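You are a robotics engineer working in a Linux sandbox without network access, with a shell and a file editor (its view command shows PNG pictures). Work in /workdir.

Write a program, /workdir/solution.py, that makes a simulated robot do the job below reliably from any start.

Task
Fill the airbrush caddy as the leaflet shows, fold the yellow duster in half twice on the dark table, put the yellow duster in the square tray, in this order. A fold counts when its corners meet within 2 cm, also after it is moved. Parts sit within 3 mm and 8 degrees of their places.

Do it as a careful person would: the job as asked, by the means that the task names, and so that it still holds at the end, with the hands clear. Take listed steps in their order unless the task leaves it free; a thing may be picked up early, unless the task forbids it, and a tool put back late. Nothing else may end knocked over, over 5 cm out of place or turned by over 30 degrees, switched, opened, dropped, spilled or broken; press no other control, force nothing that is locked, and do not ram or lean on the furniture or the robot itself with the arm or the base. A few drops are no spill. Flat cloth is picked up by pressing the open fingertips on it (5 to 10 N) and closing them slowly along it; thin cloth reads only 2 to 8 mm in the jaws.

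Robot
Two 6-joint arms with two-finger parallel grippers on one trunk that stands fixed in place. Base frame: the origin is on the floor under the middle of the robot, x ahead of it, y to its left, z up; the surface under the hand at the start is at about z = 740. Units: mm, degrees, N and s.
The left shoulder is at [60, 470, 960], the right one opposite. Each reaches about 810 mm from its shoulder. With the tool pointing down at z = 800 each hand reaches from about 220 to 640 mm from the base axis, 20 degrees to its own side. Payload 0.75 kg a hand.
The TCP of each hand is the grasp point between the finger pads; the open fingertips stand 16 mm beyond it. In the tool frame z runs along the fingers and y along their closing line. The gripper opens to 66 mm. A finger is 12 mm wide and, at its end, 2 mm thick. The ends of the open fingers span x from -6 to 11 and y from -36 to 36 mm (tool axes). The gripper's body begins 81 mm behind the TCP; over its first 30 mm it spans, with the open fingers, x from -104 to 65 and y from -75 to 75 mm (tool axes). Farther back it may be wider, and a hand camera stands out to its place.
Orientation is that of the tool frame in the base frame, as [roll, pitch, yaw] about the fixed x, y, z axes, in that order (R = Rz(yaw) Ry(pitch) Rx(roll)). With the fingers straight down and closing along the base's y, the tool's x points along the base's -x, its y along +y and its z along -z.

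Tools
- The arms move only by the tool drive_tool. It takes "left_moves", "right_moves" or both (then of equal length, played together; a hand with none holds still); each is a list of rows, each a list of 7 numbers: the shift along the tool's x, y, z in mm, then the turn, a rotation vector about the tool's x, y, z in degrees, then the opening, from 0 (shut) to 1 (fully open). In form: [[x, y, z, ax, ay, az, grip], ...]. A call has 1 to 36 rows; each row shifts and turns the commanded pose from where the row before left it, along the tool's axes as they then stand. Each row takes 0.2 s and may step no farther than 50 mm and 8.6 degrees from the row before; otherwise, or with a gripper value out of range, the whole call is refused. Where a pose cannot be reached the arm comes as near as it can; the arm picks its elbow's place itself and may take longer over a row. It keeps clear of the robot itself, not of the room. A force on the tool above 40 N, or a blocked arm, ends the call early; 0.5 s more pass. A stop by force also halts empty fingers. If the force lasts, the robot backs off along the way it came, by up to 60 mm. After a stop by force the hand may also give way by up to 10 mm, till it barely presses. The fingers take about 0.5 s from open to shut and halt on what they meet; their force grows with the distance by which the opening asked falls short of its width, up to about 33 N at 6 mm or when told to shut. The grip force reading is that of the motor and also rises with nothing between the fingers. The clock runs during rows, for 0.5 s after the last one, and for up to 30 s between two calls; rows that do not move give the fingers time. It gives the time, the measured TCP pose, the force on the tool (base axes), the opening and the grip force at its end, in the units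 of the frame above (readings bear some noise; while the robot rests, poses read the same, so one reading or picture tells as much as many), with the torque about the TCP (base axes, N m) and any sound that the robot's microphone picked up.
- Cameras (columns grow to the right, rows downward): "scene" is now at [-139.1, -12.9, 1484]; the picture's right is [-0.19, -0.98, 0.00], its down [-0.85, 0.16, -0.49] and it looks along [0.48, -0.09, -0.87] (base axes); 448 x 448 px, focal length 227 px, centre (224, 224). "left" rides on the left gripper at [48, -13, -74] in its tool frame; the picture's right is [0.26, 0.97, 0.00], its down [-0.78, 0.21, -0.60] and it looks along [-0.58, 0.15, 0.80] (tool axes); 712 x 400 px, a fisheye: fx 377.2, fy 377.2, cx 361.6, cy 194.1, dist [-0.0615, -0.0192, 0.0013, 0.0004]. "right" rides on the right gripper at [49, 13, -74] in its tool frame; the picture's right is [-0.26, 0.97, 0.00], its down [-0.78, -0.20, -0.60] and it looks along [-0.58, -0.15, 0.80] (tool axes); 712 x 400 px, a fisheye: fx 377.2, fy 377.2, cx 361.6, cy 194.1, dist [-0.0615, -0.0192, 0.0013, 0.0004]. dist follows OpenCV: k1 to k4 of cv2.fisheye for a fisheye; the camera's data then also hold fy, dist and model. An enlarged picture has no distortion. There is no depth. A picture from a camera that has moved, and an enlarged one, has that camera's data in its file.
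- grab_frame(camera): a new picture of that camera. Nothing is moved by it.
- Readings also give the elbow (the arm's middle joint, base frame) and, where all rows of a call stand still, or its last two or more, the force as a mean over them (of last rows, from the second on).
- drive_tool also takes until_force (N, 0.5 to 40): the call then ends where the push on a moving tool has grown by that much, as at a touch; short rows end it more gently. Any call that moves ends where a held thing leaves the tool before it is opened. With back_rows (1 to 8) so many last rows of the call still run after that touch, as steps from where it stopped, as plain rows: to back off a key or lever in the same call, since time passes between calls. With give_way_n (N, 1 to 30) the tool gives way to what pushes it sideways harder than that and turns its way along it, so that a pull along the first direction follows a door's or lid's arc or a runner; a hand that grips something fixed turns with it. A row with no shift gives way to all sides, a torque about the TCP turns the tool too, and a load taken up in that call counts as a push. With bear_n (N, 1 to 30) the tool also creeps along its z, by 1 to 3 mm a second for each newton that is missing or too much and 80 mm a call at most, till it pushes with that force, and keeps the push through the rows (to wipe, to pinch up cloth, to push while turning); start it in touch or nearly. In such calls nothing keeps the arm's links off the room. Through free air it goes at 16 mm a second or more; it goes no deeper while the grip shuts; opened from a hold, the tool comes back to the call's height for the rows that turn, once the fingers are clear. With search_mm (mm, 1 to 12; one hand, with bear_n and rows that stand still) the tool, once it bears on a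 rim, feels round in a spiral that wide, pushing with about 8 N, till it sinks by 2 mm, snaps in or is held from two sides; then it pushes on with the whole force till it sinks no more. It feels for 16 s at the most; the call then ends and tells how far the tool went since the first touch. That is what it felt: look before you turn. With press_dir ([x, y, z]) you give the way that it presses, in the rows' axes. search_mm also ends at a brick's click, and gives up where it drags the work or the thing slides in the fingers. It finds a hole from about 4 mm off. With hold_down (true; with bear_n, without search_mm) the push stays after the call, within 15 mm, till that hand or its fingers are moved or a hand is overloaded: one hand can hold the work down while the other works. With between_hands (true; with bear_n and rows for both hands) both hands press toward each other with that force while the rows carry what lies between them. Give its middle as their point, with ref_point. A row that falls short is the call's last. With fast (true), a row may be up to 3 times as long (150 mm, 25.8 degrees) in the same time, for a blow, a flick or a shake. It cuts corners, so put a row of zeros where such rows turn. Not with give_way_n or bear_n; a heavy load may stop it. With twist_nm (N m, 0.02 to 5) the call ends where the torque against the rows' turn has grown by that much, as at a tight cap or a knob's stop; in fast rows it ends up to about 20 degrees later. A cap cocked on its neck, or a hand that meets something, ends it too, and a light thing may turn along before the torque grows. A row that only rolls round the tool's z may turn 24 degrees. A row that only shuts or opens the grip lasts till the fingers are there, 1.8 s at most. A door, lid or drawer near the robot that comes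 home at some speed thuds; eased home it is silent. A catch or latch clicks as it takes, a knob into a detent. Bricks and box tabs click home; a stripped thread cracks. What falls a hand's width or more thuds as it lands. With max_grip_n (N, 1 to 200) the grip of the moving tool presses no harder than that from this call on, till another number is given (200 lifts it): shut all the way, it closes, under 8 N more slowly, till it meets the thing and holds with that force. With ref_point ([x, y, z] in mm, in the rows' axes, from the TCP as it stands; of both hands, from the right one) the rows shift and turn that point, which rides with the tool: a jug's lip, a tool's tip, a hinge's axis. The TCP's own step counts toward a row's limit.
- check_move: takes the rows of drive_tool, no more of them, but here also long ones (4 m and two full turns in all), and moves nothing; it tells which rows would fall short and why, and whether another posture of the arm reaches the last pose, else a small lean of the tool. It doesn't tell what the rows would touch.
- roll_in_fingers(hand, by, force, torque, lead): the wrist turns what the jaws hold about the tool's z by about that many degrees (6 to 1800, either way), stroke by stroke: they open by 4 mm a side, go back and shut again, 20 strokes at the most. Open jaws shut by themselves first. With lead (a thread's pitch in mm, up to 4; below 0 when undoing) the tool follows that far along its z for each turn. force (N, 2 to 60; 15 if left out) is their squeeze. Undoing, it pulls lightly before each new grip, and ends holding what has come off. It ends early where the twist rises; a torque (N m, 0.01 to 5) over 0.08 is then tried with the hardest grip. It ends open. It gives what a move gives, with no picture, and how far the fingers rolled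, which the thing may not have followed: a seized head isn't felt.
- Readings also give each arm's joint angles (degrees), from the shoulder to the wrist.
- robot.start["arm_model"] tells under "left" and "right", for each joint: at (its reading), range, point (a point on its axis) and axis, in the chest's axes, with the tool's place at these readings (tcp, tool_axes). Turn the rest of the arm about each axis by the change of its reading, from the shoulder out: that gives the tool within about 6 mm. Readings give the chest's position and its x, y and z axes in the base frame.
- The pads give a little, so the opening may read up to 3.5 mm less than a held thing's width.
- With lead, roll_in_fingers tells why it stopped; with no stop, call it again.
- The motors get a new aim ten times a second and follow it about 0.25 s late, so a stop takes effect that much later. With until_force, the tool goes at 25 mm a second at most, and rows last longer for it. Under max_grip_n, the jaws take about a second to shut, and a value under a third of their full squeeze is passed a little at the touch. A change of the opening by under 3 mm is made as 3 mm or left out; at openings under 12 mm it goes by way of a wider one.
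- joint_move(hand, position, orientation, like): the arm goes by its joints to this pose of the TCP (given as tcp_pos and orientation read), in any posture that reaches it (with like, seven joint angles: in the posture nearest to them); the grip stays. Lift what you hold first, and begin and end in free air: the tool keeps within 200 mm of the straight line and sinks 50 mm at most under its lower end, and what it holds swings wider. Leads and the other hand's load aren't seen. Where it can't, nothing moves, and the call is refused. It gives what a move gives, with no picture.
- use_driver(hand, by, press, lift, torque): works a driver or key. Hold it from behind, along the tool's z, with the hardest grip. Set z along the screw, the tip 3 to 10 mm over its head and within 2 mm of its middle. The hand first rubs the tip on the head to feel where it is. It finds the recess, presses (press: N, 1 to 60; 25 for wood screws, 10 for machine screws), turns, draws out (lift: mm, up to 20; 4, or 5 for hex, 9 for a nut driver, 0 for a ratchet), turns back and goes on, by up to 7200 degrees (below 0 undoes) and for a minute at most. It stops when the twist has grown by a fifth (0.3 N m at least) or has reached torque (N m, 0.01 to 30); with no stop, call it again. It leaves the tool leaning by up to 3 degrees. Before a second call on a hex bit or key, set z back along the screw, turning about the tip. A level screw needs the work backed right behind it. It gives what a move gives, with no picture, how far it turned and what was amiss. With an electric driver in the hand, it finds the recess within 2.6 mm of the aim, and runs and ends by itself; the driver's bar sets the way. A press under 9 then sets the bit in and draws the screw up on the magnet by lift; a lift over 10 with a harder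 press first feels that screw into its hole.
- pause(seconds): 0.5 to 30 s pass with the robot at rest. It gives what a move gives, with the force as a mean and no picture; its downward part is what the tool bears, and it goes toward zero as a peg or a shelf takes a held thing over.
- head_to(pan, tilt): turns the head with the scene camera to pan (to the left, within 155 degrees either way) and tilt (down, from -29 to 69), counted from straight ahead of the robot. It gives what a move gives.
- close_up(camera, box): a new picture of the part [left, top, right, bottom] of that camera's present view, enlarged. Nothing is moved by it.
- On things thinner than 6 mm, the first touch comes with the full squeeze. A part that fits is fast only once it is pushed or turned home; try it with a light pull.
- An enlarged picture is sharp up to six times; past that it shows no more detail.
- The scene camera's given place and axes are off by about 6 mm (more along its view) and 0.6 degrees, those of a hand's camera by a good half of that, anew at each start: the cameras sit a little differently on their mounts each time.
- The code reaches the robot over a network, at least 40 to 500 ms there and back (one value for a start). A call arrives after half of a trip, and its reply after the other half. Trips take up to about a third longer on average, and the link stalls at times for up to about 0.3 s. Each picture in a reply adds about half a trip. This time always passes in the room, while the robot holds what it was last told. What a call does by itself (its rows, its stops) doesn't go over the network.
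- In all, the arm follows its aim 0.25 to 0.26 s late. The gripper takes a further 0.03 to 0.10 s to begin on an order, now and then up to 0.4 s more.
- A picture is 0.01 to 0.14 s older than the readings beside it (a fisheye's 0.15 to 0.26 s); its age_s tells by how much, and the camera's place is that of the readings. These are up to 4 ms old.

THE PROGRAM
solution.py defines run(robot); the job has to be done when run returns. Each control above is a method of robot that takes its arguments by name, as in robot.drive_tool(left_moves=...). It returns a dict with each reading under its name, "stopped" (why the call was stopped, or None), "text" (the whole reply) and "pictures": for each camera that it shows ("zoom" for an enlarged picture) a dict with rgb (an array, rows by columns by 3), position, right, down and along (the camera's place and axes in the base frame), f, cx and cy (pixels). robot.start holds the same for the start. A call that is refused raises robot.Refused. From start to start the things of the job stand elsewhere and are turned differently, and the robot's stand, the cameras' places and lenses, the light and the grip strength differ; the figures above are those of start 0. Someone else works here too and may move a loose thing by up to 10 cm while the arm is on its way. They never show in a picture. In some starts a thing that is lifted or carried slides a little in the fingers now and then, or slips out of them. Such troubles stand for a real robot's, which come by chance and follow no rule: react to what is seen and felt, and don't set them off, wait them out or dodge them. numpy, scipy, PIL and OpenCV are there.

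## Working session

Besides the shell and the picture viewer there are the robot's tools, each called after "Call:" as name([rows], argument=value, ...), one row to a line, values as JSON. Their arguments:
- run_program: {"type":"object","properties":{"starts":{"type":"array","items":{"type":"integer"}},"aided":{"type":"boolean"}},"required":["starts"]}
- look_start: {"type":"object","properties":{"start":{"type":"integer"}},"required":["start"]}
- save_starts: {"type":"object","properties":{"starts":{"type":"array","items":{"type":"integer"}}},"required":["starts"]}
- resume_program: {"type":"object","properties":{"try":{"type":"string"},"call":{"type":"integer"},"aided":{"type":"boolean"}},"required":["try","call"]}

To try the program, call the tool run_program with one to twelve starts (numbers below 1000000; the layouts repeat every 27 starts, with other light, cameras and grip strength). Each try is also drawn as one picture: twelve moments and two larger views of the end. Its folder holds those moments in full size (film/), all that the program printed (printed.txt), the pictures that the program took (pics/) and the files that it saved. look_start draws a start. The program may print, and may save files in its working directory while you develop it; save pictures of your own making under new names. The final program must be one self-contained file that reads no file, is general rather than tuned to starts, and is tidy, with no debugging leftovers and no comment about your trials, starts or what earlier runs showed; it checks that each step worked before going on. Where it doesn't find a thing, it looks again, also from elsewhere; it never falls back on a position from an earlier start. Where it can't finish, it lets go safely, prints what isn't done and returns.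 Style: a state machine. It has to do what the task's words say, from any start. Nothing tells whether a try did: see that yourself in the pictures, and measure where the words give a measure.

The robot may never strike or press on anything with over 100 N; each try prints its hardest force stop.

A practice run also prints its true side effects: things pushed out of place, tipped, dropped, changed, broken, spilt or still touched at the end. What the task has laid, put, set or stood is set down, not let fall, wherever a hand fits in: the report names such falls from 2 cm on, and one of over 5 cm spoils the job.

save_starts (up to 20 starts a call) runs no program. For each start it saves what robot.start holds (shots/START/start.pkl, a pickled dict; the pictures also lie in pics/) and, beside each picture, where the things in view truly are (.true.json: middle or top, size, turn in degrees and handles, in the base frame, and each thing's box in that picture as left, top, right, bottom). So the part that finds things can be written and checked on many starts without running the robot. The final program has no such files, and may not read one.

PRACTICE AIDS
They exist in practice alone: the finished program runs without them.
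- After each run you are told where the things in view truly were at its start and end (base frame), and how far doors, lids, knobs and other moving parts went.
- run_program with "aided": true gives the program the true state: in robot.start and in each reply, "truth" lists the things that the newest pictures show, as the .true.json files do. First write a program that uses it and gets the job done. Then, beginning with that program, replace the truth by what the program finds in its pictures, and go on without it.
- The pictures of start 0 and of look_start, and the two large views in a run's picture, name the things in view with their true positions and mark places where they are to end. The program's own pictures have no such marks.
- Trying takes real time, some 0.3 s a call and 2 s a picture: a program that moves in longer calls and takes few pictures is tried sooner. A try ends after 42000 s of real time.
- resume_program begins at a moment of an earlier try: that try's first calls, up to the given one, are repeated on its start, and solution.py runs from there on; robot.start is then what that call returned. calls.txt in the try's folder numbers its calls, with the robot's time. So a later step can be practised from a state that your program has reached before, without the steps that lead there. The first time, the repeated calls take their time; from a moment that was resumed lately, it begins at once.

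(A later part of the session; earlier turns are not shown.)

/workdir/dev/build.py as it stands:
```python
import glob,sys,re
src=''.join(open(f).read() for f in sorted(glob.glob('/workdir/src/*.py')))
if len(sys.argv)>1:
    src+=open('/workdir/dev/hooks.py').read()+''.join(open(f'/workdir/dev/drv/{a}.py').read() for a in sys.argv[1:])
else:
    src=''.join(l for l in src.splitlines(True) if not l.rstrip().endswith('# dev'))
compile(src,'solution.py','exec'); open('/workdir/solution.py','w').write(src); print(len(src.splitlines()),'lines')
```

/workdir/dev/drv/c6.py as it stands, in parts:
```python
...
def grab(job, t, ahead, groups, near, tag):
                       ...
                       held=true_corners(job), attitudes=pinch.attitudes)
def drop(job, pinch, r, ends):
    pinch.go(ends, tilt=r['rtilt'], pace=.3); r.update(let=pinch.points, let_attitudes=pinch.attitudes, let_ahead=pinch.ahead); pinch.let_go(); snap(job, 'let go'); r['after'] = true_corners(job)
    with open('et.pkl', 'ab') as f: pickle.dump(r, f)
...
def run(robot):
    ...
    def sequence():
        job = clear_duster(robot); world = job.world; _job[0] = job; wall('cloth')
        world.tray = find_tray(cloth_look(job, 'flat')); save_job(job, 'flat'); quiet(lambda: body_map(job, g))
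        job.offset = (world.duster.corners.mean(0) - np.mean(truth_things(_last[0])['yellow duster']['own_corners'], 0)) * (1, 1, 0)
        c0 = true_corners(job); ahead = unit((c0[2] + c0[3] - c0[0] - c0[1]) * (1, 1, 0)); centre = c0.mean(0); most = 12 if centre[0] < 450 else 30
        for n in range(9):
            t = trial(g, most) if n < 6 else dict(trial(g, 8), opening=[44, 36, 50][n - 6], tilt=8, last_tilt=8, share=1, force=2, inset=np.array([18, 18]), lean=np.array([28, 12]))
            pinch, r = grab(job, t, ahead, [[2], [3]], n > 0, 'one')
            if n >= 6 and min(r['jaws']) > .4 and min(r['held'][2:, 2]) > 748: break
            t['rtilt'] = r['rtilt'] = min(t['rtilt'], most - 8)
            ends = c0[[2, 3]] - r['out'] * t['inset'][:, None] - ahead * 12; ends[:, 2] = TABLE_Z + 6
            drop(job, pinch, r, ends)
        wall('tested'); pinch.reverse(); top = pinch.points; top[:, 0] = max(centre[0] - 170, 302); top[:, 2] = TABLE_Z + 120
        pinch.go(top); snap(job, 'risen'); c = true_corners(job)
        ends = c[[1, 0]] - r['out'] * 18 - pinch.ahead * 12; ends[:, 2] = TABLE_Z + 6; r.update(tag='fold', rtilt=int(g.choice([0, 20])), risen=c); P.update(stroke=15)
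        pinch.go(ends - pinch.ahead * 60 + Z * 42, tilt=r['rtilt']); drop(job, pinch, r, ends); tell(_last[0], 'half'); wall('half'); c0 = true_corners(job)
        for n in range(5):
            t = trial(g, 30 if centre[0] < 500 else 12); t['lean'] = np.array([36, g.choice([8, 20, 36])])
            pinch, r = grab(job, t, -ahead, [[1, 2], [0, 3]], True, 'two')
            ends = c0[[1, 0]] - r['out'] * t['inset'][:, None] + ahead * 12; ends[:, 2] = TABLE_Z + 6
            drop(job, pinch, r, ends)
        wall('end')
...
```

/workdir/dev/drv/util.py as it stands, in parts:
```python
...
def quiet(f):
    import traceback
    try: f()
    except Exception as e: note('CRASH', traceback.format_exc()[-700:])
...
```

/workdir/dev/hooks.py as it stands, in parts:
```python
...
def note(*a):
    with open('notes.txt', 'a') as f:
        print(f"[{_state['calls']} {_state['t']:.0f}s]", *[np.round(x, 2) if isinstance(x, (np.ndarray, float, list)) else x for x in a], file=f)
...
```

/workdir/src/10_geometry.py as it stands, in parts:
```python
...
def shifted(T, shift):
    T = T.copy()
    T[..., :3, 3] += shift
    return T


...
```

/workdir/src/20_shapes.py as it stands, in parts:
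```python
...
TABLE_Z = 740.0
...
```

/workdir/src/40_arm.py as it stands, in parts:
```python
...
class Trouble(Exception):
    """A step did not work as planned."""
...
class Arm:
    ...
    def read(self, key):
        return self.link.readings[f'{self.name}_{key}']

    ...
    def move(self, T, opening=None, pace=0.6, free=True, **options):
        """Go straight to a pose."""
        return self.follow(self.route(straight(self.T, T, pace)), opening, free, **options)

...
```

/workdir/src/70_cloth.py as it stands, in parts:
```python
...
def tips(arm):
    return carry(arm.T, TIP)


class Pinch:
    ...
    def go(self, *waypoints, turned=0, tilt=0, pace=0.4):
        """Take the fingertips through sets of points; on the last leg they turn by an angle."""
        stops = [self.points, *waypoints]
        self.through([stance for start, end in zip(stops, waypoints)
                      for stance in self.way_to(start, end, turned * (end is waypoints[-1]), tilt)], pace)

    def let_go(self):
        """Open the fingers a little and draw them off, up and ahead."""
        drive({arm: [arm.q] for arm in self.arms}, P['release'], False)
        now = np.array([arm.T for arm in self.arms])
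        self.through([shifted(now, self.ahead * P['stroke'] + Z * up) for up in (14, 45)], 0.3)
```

```bash
cd /workdir; cat src/50_plan.py; cat dev/dry6.py
```

```text
# ---------------------------------------------------------------- planning

class World:
    """What is known of the table and the things on it."""

    def __init__(self, caddy):
        self.parts, self.duster, self.tray = {}, None, None
        self.set_caddy(caddy)

    def set_caddy(self, caddy):
        self.caddy = Thing('caddy', CADDY, caddy, spread(0.15, 0.08))
        self.board = Thing('board', BOARD, caddy @ BOARD_FROM_CADDY)
        self.table = Thing('table', Block((-2000, -2000, 0), (2000, 2000, TABLE_Z)), np.eye(4))
        # The hands stay off the wall behind the caddy, the leaflet stand beside it and the robot's own base.
        self.walls = [Thing('wall', Block((175, -2000, -10), (900, 2000, 900)), caddy),
                      Thing('leaflet', Block((14, -560, -10), (200, -155, 225)), caddy),
                      Thing('robot', Block((-500, -2000, 0), (160, 2000, 840)), np.eye(4))]

    @property
    def floors(self):
        """What things may stand on."""
        return [self.table, self.board, self.caddy] + ([self.tray] if self.tray else [])

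    def place(self, name):
        """The pose of a part when it is in the caddy."""
        if name == 'airbrush':
            return self.caddy.T @ Caddy.GROOVE
        return self.caddy.T @ pose(position=(*KIT[name][2], Caddy.FLOOR))

    def error(self, part):
        """Distance and angle of a part from its place."""
        goal = self.place(part.name)
        turned = norm(twist_between(goal, part.T)[3:]) if part.name == 'airbrush' else angle(part.T[:3, 2], goal[:3, 2])
        return norm(part.middle - part.at(goal).middle), turned

    def reachable(self, points):
        """Whether points are over the open table tops."""
        x, y, _ = np.moveaxis(carry(inverse(self.caddy.T), points), -1, 0)
        return (x > -300) & (x < np.where(y > -165, 170, 25))

    def others(self, name=None):
        return [part for part in self.parts.values() if part.name != name]

    def clearance(self, poses, cloud, skip=None, off_walls=0):
        """Least distance of a cloud in the tool frame from everything, for each pose.
        The fingertips may come three times as near to what things stand on."""
        points = (cloud @ np.swapaxes(poses[:, :3, :3], 1, 2) + poses[:, None, :3, 3]).reshape(-1, 3)
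        gap = np.full(len(points), 40.0)
        low = np.flatnonzero(points[:, 2] < TABLE_Z + 130)
        for thing in self.floors:
            gap[low] = np.minimum(gap[low], thing.distance(points[low]))
        gap *= np.tile(np.where(abs(cloud[:, 2] - Fingers.TIP + 4) < 7, 3, 1), len(poses))
        for thing in self.others(skip):
            near = low[((points[low] - thing.middle) ** 2).sum(1) < (thing.shape.reach + 30) ** 2]
            gap[near] = np.minimum(gap[near], thing.distance(points[near]))
        for thing in self.walls:
            gap[thing.distance(points) < off_walls] = -1
        return gap.reshape(len(poses), -1).min(1)

    def has_room(self, part):
        """Whether a part would lie flat at its pose, with room round it."""
        points = carry(part.T, part.shape.surface(8)[0])
        on_board = self.board.distance(points * (1, 1, 0) + Z * (BOARD_Z - 5)) < 0
        return on_board.all() == on_board.any() and all(other.distance(points).min() > 14 for other in self.others(part.name) + [self.caddy])

    def free_spots(self, skip):
        """Roomy places on the board, or failing that on the duster, to put a part down for a new grip."""
        grid = np.stack(np.meshgrid(np.arange(-140, 0, 20), np.arange(-120, 121, 20), 0), -1).reshape(-1, 3)
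        spots = [(point, 0) for point in carry(self.board.T, grid)]
        if self.duster is not None:
            middle = self.duster.middle
            spots += [(middle + (x, y, 0), 3) for x in range(-90, 91, 30) for y in range(-90, 91, 30)]
        points = np.array([point for point, _ in spots])
        room = np.min([thing.distance(points + 15 * Z) for thing in self.others(skip) + [self.caddy]], 0)
        chosen = []
        for index in np.argsort([extra * 30 - min(gap, 70) for gap, (_, extra) in zip(room, spots)]):
            if room[index] > 32 and all(norm(points[index] - other) > 75 for other, _ in chosen):
                chosen.append(spots[index])
        return chosen


PLAY = 8.0      # how much wider than a part the fingers open
PAD = np.array([3.5, 0, Fingers.TIP - 3.7])     # the point of the pads that a part's axis runs through
OVER_GROOVE = 3.7       # the fingertips are on the caddy before the airbrush is at the bottom of its groove


def hand_cloud(arm, opening):
    return np.vstack([Fingers(opening).points(), hand_points(arm.side)])


class Holds:
    """The ways to hold a part, or only a given one: tool poses in its frame, widths and costs."""

    def __init__(self, shape, only=None):
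        self.spins = np.array([pose(turn(Z * spin)) for spin in range(0, 1 if shape is AIRBRUSH else 360, 10)])
        if only:
            self.T, self.width, self.cost = only[0][None], np.array([only[1]]), np.zeros(1)
            return
        if shape is AIRBRUSH:
            leans, rolls = range(40, 141, 10), range(0, 360, 10)
            grips = [(BARREL_AXIS, 6.3, height, extra) for height, extra in ((-11, 0), (2, 0.3), (-28, 1.5), (36, 2))]
            grips.append((VALVE_AXIS, 5.5, 18, 2.5))
            options = [(grip, roll, side * lean) for grip in grips[:4] for roll in rolls for lean in leans for side in (1, -1)]
            options += [(grips[4], roll, lean) for roll in (0, 180) for lean in range(-180, 180, 10)]
        else:
            shoulder = shape.z[shape.r > shape.radius - 0.3].max()
            grips = [(np.eye(4), shape.radius, shoulder - below, extra) for below, extra in ((8, 0), (4, 0.5), (14, 0.3))]
            if shape.height > shoulder + 15:
                grips.append((np.eye(4), 8.2, shoulder + 10, 3))
            leans = (0, 8, 16, 24, 32, 38, 43, 47, 51, 55, 60, 67, 78, 90)
            options = [(grip, 0, lean) for grip in grips for lean in sorted({*leans, *np.negative(leans)})]
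        T = np.array([axis @ pose(pointing(roll, lean), Z * height) @ pose(position=-PAD)
                      for (axis, _, height, _), roll, lean in options])
        width, cost = np.array([(2 * grip[1], grip[3]) for grip, _, _ in options]).T
        clouds = {w: np.vstack([Fingers(w + PLAY).points(), hand_points(1), hand_points(-1)]) for w in set(width)}
        free = np.array([shape.distance(carry(tool, clouds[w])).min() > 2 for tool, w in zip(T, width)])
        self.T, self.width, self.cost = T[free], width[free], cost[free]


def posture_cost(arm, poses):
    """How awkward tool poses are for the arm; infinite where it can't take them."""
    q = arm.calibration.joints(poses)
    margin = arm.margin(q)
    cost = (np.maximum(1 - margin / (20, 6, 10, 40, 14, 14), 0) ** 2).sum(-1) * 3
    cost += (q[..., 3] / 110) ** 2 + (q[..., 5] / 170) ** 2
    return np.where(margin.min(-1) > 0, cost, np.inf)


def best_tools(world, arm, part, holds, wanted, needs_view):
    """For each wanted hold of a part at its pose: the least cost and the tool pose that has it."""
    poses = part.T @ holds.spins[:, None] @ holds.T[None]
    lean = np.arccos(np.clip(-poses[..., 2, 2], -1, 1)) / RAD
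    camera_dip = -np.arcsin(np.clip(poses[..., 2, 0], -1, 1)) / RAD
    askew = np.arcsin(np.clip(abs(poses[..., 2, 1]), 0, 1)) / RAD
    cost = (lean / 40) ** 2 + (askew / 8) ** 2 + needs_view * np.minimum(np.maximum(camera_dip - 12, 0) / 8, 3) ** 2
    cost[(lean > 62) | (askew > 40) | ~wanted] = np.inf
    open_ = np.isfinite(cost)
    cost[open_] += posture_cost(arm, poses[open_]) + 0.3 * posture_cost(arm, shifted(poses[open_], Z * 85))
    for width in set(holds.width):
        open_ = np.isfinite(cost) & (holds.width == width)
        if open_.any():
            gap = world.clearance(poses[open_], hand_cloud(arm, width + PLAY), part.name, 10)
            cost[open_] += np.where(gap > 2.5, np.maximum(10 - gap, 0) ** 2 / 8, np.inf)
    best, columns = cost.argmin(0), np.arange(len(holds.T))
    return cost[best, columns], poses[best, columns]


class Move:
    """One arm takes a part with one hold from where it is to a goal."""

    def __init__(self, cost, arm, part, width, pick, goal, place, final):
        self.cost, self.arm, self.part, self.width = cost, arm, part, width
        self.pick, self.goal, self.place, self.final = pick, goal, place, final


class Planner:
    """Chooses the next move for a part: into its place, or to a spot from where that is easier."""
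    DETOUR = 7.0

    def __init__(self, world, arms):
        self.world, self.arms, self.holds = world, arms, {}
        self.random = np.random.default_rng(0)

    def resting_poses(self, part, spot):
        """Poses in which a part may rest at a spot, each with the poses to let go at and their costs."""
        if part.shape is AIRBRUSH:
            flat = [pose(turn(Z * heading), spot + Z * BARREL.radius) for heading in range(30, 390, 30)]
            flat = [T for T in flat if self.world.has_room(part.at(T))]
            # Let go with its valve up, the airbrush rolls over by itself.
            return [(T, [(shifted(T, Z * roll / 12) @ pose(turn(X * roll)), roll / 25) for roll in (0, 25, 50, 68)])
                    for T in flat]
        return [(pose(position=spot), [(pose(position=spot), 0)])]

    def next_move(self, part, failures):
        world = self.world
        if part.name not in self.holds:
            self.holds[part.name] = Holds(part.shape)
        holds = self.holds[part.name]
        every = np.ones(len(holds.T), bool)
        hold_cost = holds.cost + self.random.uniform(0, 1.5 * failures, len(holds.T))
        goal = shifted(world.place(part.name), Z * OVER_GROOVE * (part.shape is AIRBRUSH))
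        picks = {arm: best_tools(world, arm, part, holds, every, True) for arm in self.arms}
        places = {arm: best_tools(world, arm, part.at(goal), holds, every, True) for arm in self.arms}

        def cheapest(arm, target, placing, extra, final):
            total = picks[arm][0] + placing[0] + hold_cost + extra + (arm is not self.arms[0])
            k = total.argmin()
            return Move(total[k], arm, part, holds.width[k], picks[arm][1][k], target, placing[1][k], final)

        best = min((cheapest(arm, goal, places[arm], 0, True) for arm in self.arms), key=lambda move: move.cost)
        floor = self.DETOUR + min(cost.min() for cost, _ in picks.values()) + min(cost.min() for cost, _ in places.values())
        for spot, spot_cost in world.free_spots(part.name):
            for rest, releases in self.resting_poses(part, spot):
                if floor + spot_cost + 1.5 > best.cost:
                    continue
                onward = min((best_tools(world, arm, part.at(rest), holds, np.isfinite(places[arm][0]), True)[0]
                              + places[arm][0] + holds.cost).min() for arm in self.arms)
                for arm, (release, extra) in itertools.product(self.arms, releases):
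                    extra += self.DETOUR + spot_cost + onward
                    placing = best_tools(world, arm, part.at(release), holds, picks[arm][0] + extra < best.cost, False)
                    best = min(best, cheapest(arm, release, placing, extra, False), key=lambda move: move.cost)
        if not np.isfinite(best.cost):
            raise Trouble(f'no way to take the {part.name}')
        return best

    def aside(self, arm):
        """A move that puts down, at a free spot, what the arm already holds."""
        held, moves = arm.held, []
        hold = Holds(held.shape, (inverse(held.T), arm.opening + 1))
        for spot, spot_cost in self.world.free_spots(held.name):
            for _, releases in self.resting_poses(held, spot):
                for release, extra in releases:
                    (cost,), (tool,) = best_tools(self.world, arm, held.at(release), hold, np.ones(1, bool), False)
                    moves.append(Move(cost + spot_cost + extra, arm, held, hold.width[0], None, release, tool, False))
        best = min(moves, key=lambda move: move.cost, default=None)
        if best is None or not np.isfinite(best.cost):
            raise Trouble(f'no place to put the {held.name} down')
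        return best


def raised(T, height):
    return shifted(T, Z * np.maximum(height - T[..., 2, 3], 0)[..., None])


def travel_route(world, arm, goal, opening, margin=12):
    """Up, across and down to a pose, as low as there is room for the hand and its load."""
    cloud = hand_cloud(arm, max(arm.opening, opening))
    if arm.held:
        cloud = np.vstack([cloud, carry(arm.held.T, arm.held.shape.surface(9)[0])])
    start, calibration = arm.T, arm.calibration
    heights = np.arange(min(start[2, 3], goal[2, 3]), 1150, 15)
    for height, pull in sorted(itertools.product(heights, (0, 60, 130)), key=lambda way: way[0] + 0.7 * way[1]):
        a, b = raised(start, height), raised(goal, height)
        qa, qb = calibration.joints(a), calibration.joints(b)
        if min(arm.margin(qa).min(), arm.margin(qb).min()) < -1.4:
            continue
        count = max(row_count(a, b, 0.9), int(abs(qb - qa).max() / 5.5) + 2, pull // 10)

        def across(share):
            poses = raised(calibration.tool(qa + (qb - qa) * share[:, None]), height)
            homeward = unit((arm.chain.shoulder - poses[:, :3, 3]) * (1, 1, 0))
            return shifted(poses, homeward * pull * np.sin(np.pi * share)[:, None])

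        fine = across(np.linspace(0, 1, 3 * count))
        if arm.margin(calibration.joints(fine)).min() > -1.4 and world.clearance(fine, cloud).min() > margin:
            up = straight(start, a, 0.45) if a[2, 3] > start[2, 3] + 0.5 else fine[:0]
            down = straight(b, goal) if b[2, 3] > goal[2, 3] + 0.5 else fine[:0]
            return arm.route(np.concatenate([up, across(eased(count)), down])), len(up)
    raise Trouble('no free way for the hand')


def travel(world, arm, goal, opening=None, margin=12):
    """Go to a pose over everything; the fingers take their new opening on the way across."""
    now = arm.grip * arm.WIDEST
    opening = now if opening is None else opening
    route, rising = travel_route(world, arm, goal, opening, margin)
    if not arm.aim_known:
        if rising:
            arm.follow(route[:rising], free=False)
        arm.jump(route[rising - 1] if rising else arm.q)
        route, rising = route[rising:], 0
    arm.follow(route, np.where(np.arange(len(route)) < rising, now, opening))


def clear_above(world, arm, T, cloud, skip=None, least=25):
    """The lowest pose straight above T where a cloud has room."""
    poses = shifted(np.tile(T, (14, 1, 1)), np.outer(least + 8 * np.arange(14), Z))
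    return poses[np.argmax(np.r_[world.clearance(poses, cloud, skip)[:-1] > 14, True])]


def viewpoint(world, arm, target, distance, heading, lean=0, room=50):
    """A tool pose from which the hand camera sees a target, as near to the wished one as the arm allows."""
    options = np.array(list(itertools.product(range(-180, 180, 15), range(-50, 51, 10), (1, 1.25, 1.6, 2.1))))
    poses = np.tile(np.eye(4), (len(options), 1, 1))
    poses[:, :3, :3] = hinge(Z, options[:, 0]) @ hinge(-Y, options[:, 1]) @ pointing(0)
    sight = unit((-0.36, 0.12 * arm.side, 0.93)) * distance * options[:, 2:] + arm.calibration.mount[:3, 3]
    poses[:, :3, 3] = target - (poses[:, :3, :3] @ sight[..., None])[..., 0]
    cost = (posture_cost(arm, poses) + (wrap(options[:, 0] - heading) / 30) ** 2 + ((options[:, 1] - lean) / 20) ** 2
            + 6 * (options[:, 2] - 1))
    cost[poses[:, 2, 3] < TABLE_Z + 95 + room] = np.inf
    order = np.argsort(cost)[:min(300, np.isfinite(cost).sum())]
    if len(order):
        order = order[world.clearance(poses[order], hand_cloud(arm, arm.WIDEST)) > min(room, 35)]
    if not len(order):
        raise Trouble('no pose to look from')
    return poses[order[0]]
from fake import *
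def fake_cloth(c,sx,sy):
    d=object.__new__(Cloth); k=np.array([(-1,-1,0),(1,-1,0),(1,1,0),(-1,1,0)])*(sx/2,sy/2,0)@turn(Z*-1.3).T+(*c,741); d.corners=k; d.middle=k.mean(0); d.area=sx*sy; d.whole=True
    d.outline=np.vstack([np.linspace(k[i],k[(i+1)%4],200) for i in range(4)]); d.heading=-1.3; return d
S={}
def snap_(job,tag,*a):
    if tag=='risen': S['c'][:2,0]=tips(job.arms[0])[0]+165; S['fold']=1
    if tag=='let go' and S.get('fold'): S['c'][2:]=S['c'][[1,0]]
    if tag=='held': S['c'][2:,2]=760
G['snap']=snap_; G['handsnap']=G['dump']=G['tell']=G['save_job']=lambda *a,**k:None
G['true_corners']=lambda job:S['c'].copy(); G['truth_things']=lambda r:{'yellow duster':{'own_corners':S['c']}}
G['cloth_look']=lambda j,t:None; G['find_tray']=lambda v:S['tray']; G['quiet']=lambda f:f(); Fake.check_move=lambda s,**k:{'text':''}
for n,c in [(39,(422,-24)),(66,(422,-24)),(36,(472,-24)),(63,(472,-24)),(53,(534,-97)),(80,(534,-97))]:
    os.makedirs(f'/tmp/fake/start{n}',exist_ok=True); os.chdir(f'/tmp/fake/start{n}'); open('notes.txt','w'); t0=time.time(); S.clear()
    f=Fake('005_start6'); f.width=2; job=Job(f); job.world=w=World(pose(None,(c[0]+130,c[1]+314,750))); S['tray']=Thing('tray',TRAY,pose(None,(c[0],c[1]-271,740)))
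    for a in job.arms: park(None,a)
    w.duster=fake_cloth(c,263,260); S['c']=np.roll(w.duster.corners,-1,0); G['clear_duster']=lambda r:job
    try: G['run'](f); print(n,'ok',round(f.t),round(time.time()-t0))
    except Trouble as t:
        import traceback; print(n,t,round(f.t),[x.name+str(x.lineno) for x in traceback.extract_tb(t.__traceback__)], P)
```

```bash
cd /workdir; python - <<'E'
s=open('dev/drv/c6.py').read()
s=s.replace('''def drop(job, pinch, r, ends):''','''def regrab(job, g, t, *a):
    for k in range(6):
        try: return grab(job, t, *a)
        except Trouble as e:
            note('RETRY', str(e), str(t))
            for arm in job.arms:
                if tips(arm)[2] < TABLE_Z + 20: quiet(lambda: arm.move(shifted(arm.T, Z * 25), 30, .3))
            t['tilt'] = max(t['tilt'] // 2, 0) if k < 3 else 0; t['last_tilt'] = min(t['last_tilt'], t['tilt']); t['share'] = min(t['share'], 1)
            if k > 1: t['lean'] = np.array([32, 32])
    raise Trouble('no grab')
def drop(job, pinch, r, ends):''')
s=s.replace("pinch, r = grab(job, t, ahead,","pinch, r = regrab(job, g, t, ahead,").replace("pinch, r = grab(job, t, -ahead","pinch, r = regrab(job, g, t, -ahead")
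s=s.replace("    pinch.go(ends, tilt=r['rtilt'], pace=.3); r.update","""    try: pinch.go(ends, tilt=r['rtilt'], pace=.3)
    except Trouble as e: note('DROP', str(e))
    r.update""")
s=s.replace("let_ahead=pinch.ahead); pinch.let_go();","let_ahead=pinch.ahead); quiet(pinch.let_go);")
open('dev/drv/c6.py','w').write(s)
E
python dev/build.py util c6; cd dev; time python dry6.py; grep -h -E "RETRY|DROP|CRASH" /tmp/fake/start*/notes.txt | cut -c1-200
```

```text
2420 lines
39 ok 310 4
66 ok 306 4
36 ok 306 4
63 ok 302 4
53 ok 332 4
80 ok 310 4
[700 228s] RETRY a pose is out of reach {'opening': 56, 'tilt': 6, 'last_tilt': 6, 'share': 0.0, 'force': 2.0, 'snap': 0, 'lean': array([36,  8]), 'inset': array([12, 12]), 'gap': 5, 'rtilt': -25, 'st
[726 284s] RETRY the hands do not reach the duster {'opening': 32, 'tilt': 12, 'last_tilt': 12, 'share': 1.0, 'force': 2.0, 'snap': 13, 'lean': array([36, 36]), 'inset': array([20, 20]), 'gap': 5, 'rt
[472 58s] RETRY a pose is out of reach {'opening': 32, 'tilt': 20, 'last_tilt': 4, 'share': 1.0, 'force': 2.0, 'snap': 13, 'lean': array([20, 36]), 'inset': array([12, 12]), 'gap': 5, 'rtilt': 20, 'st
[272 258s] RETRY the hands do not reach the duster {'opening': 44, 'tilt': 20, 'last_tilt': 20, 'share': 1.4, 'force': 1.0, 'snap': 13, 'lean': array([36, 36]), 'inset': array([20, 12]), 'gap': 5, 'rt
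[284 282s] RETRY the hands do not reach the duster {'opening': 24, 'tilt': 30, 'last_tilt': 30, 'share': 1.0, 'force': 2.0, 'snap': 0, 'lean': array([36,  8]), 'inset': array([12, 12]), 'gap': 5, 'rti
[284 282s] RETRY the hands do not reach the duster {'opening': 24, 'tilt': 15, 'last_tilt': 15, 'share': 1.0, 'force': 2.0, 'snap': 0, 'lean': array([36,  8]), 'inset': array([12, 12]), 'gap': 5, 'rti
[886 286s] RETRY the hands do not reach the duster {'opening': 32, 'tilt': 12, 'last_tilt': 12, 'share': 0.5, 'force': 1.0, 'snap': 0, 'lean': array([36, 20]), 'inset': array([20, 12]), 'gap': 5, 'rti
real	0m24.313s
user	0m23.478s
sys	0m0.774s
```

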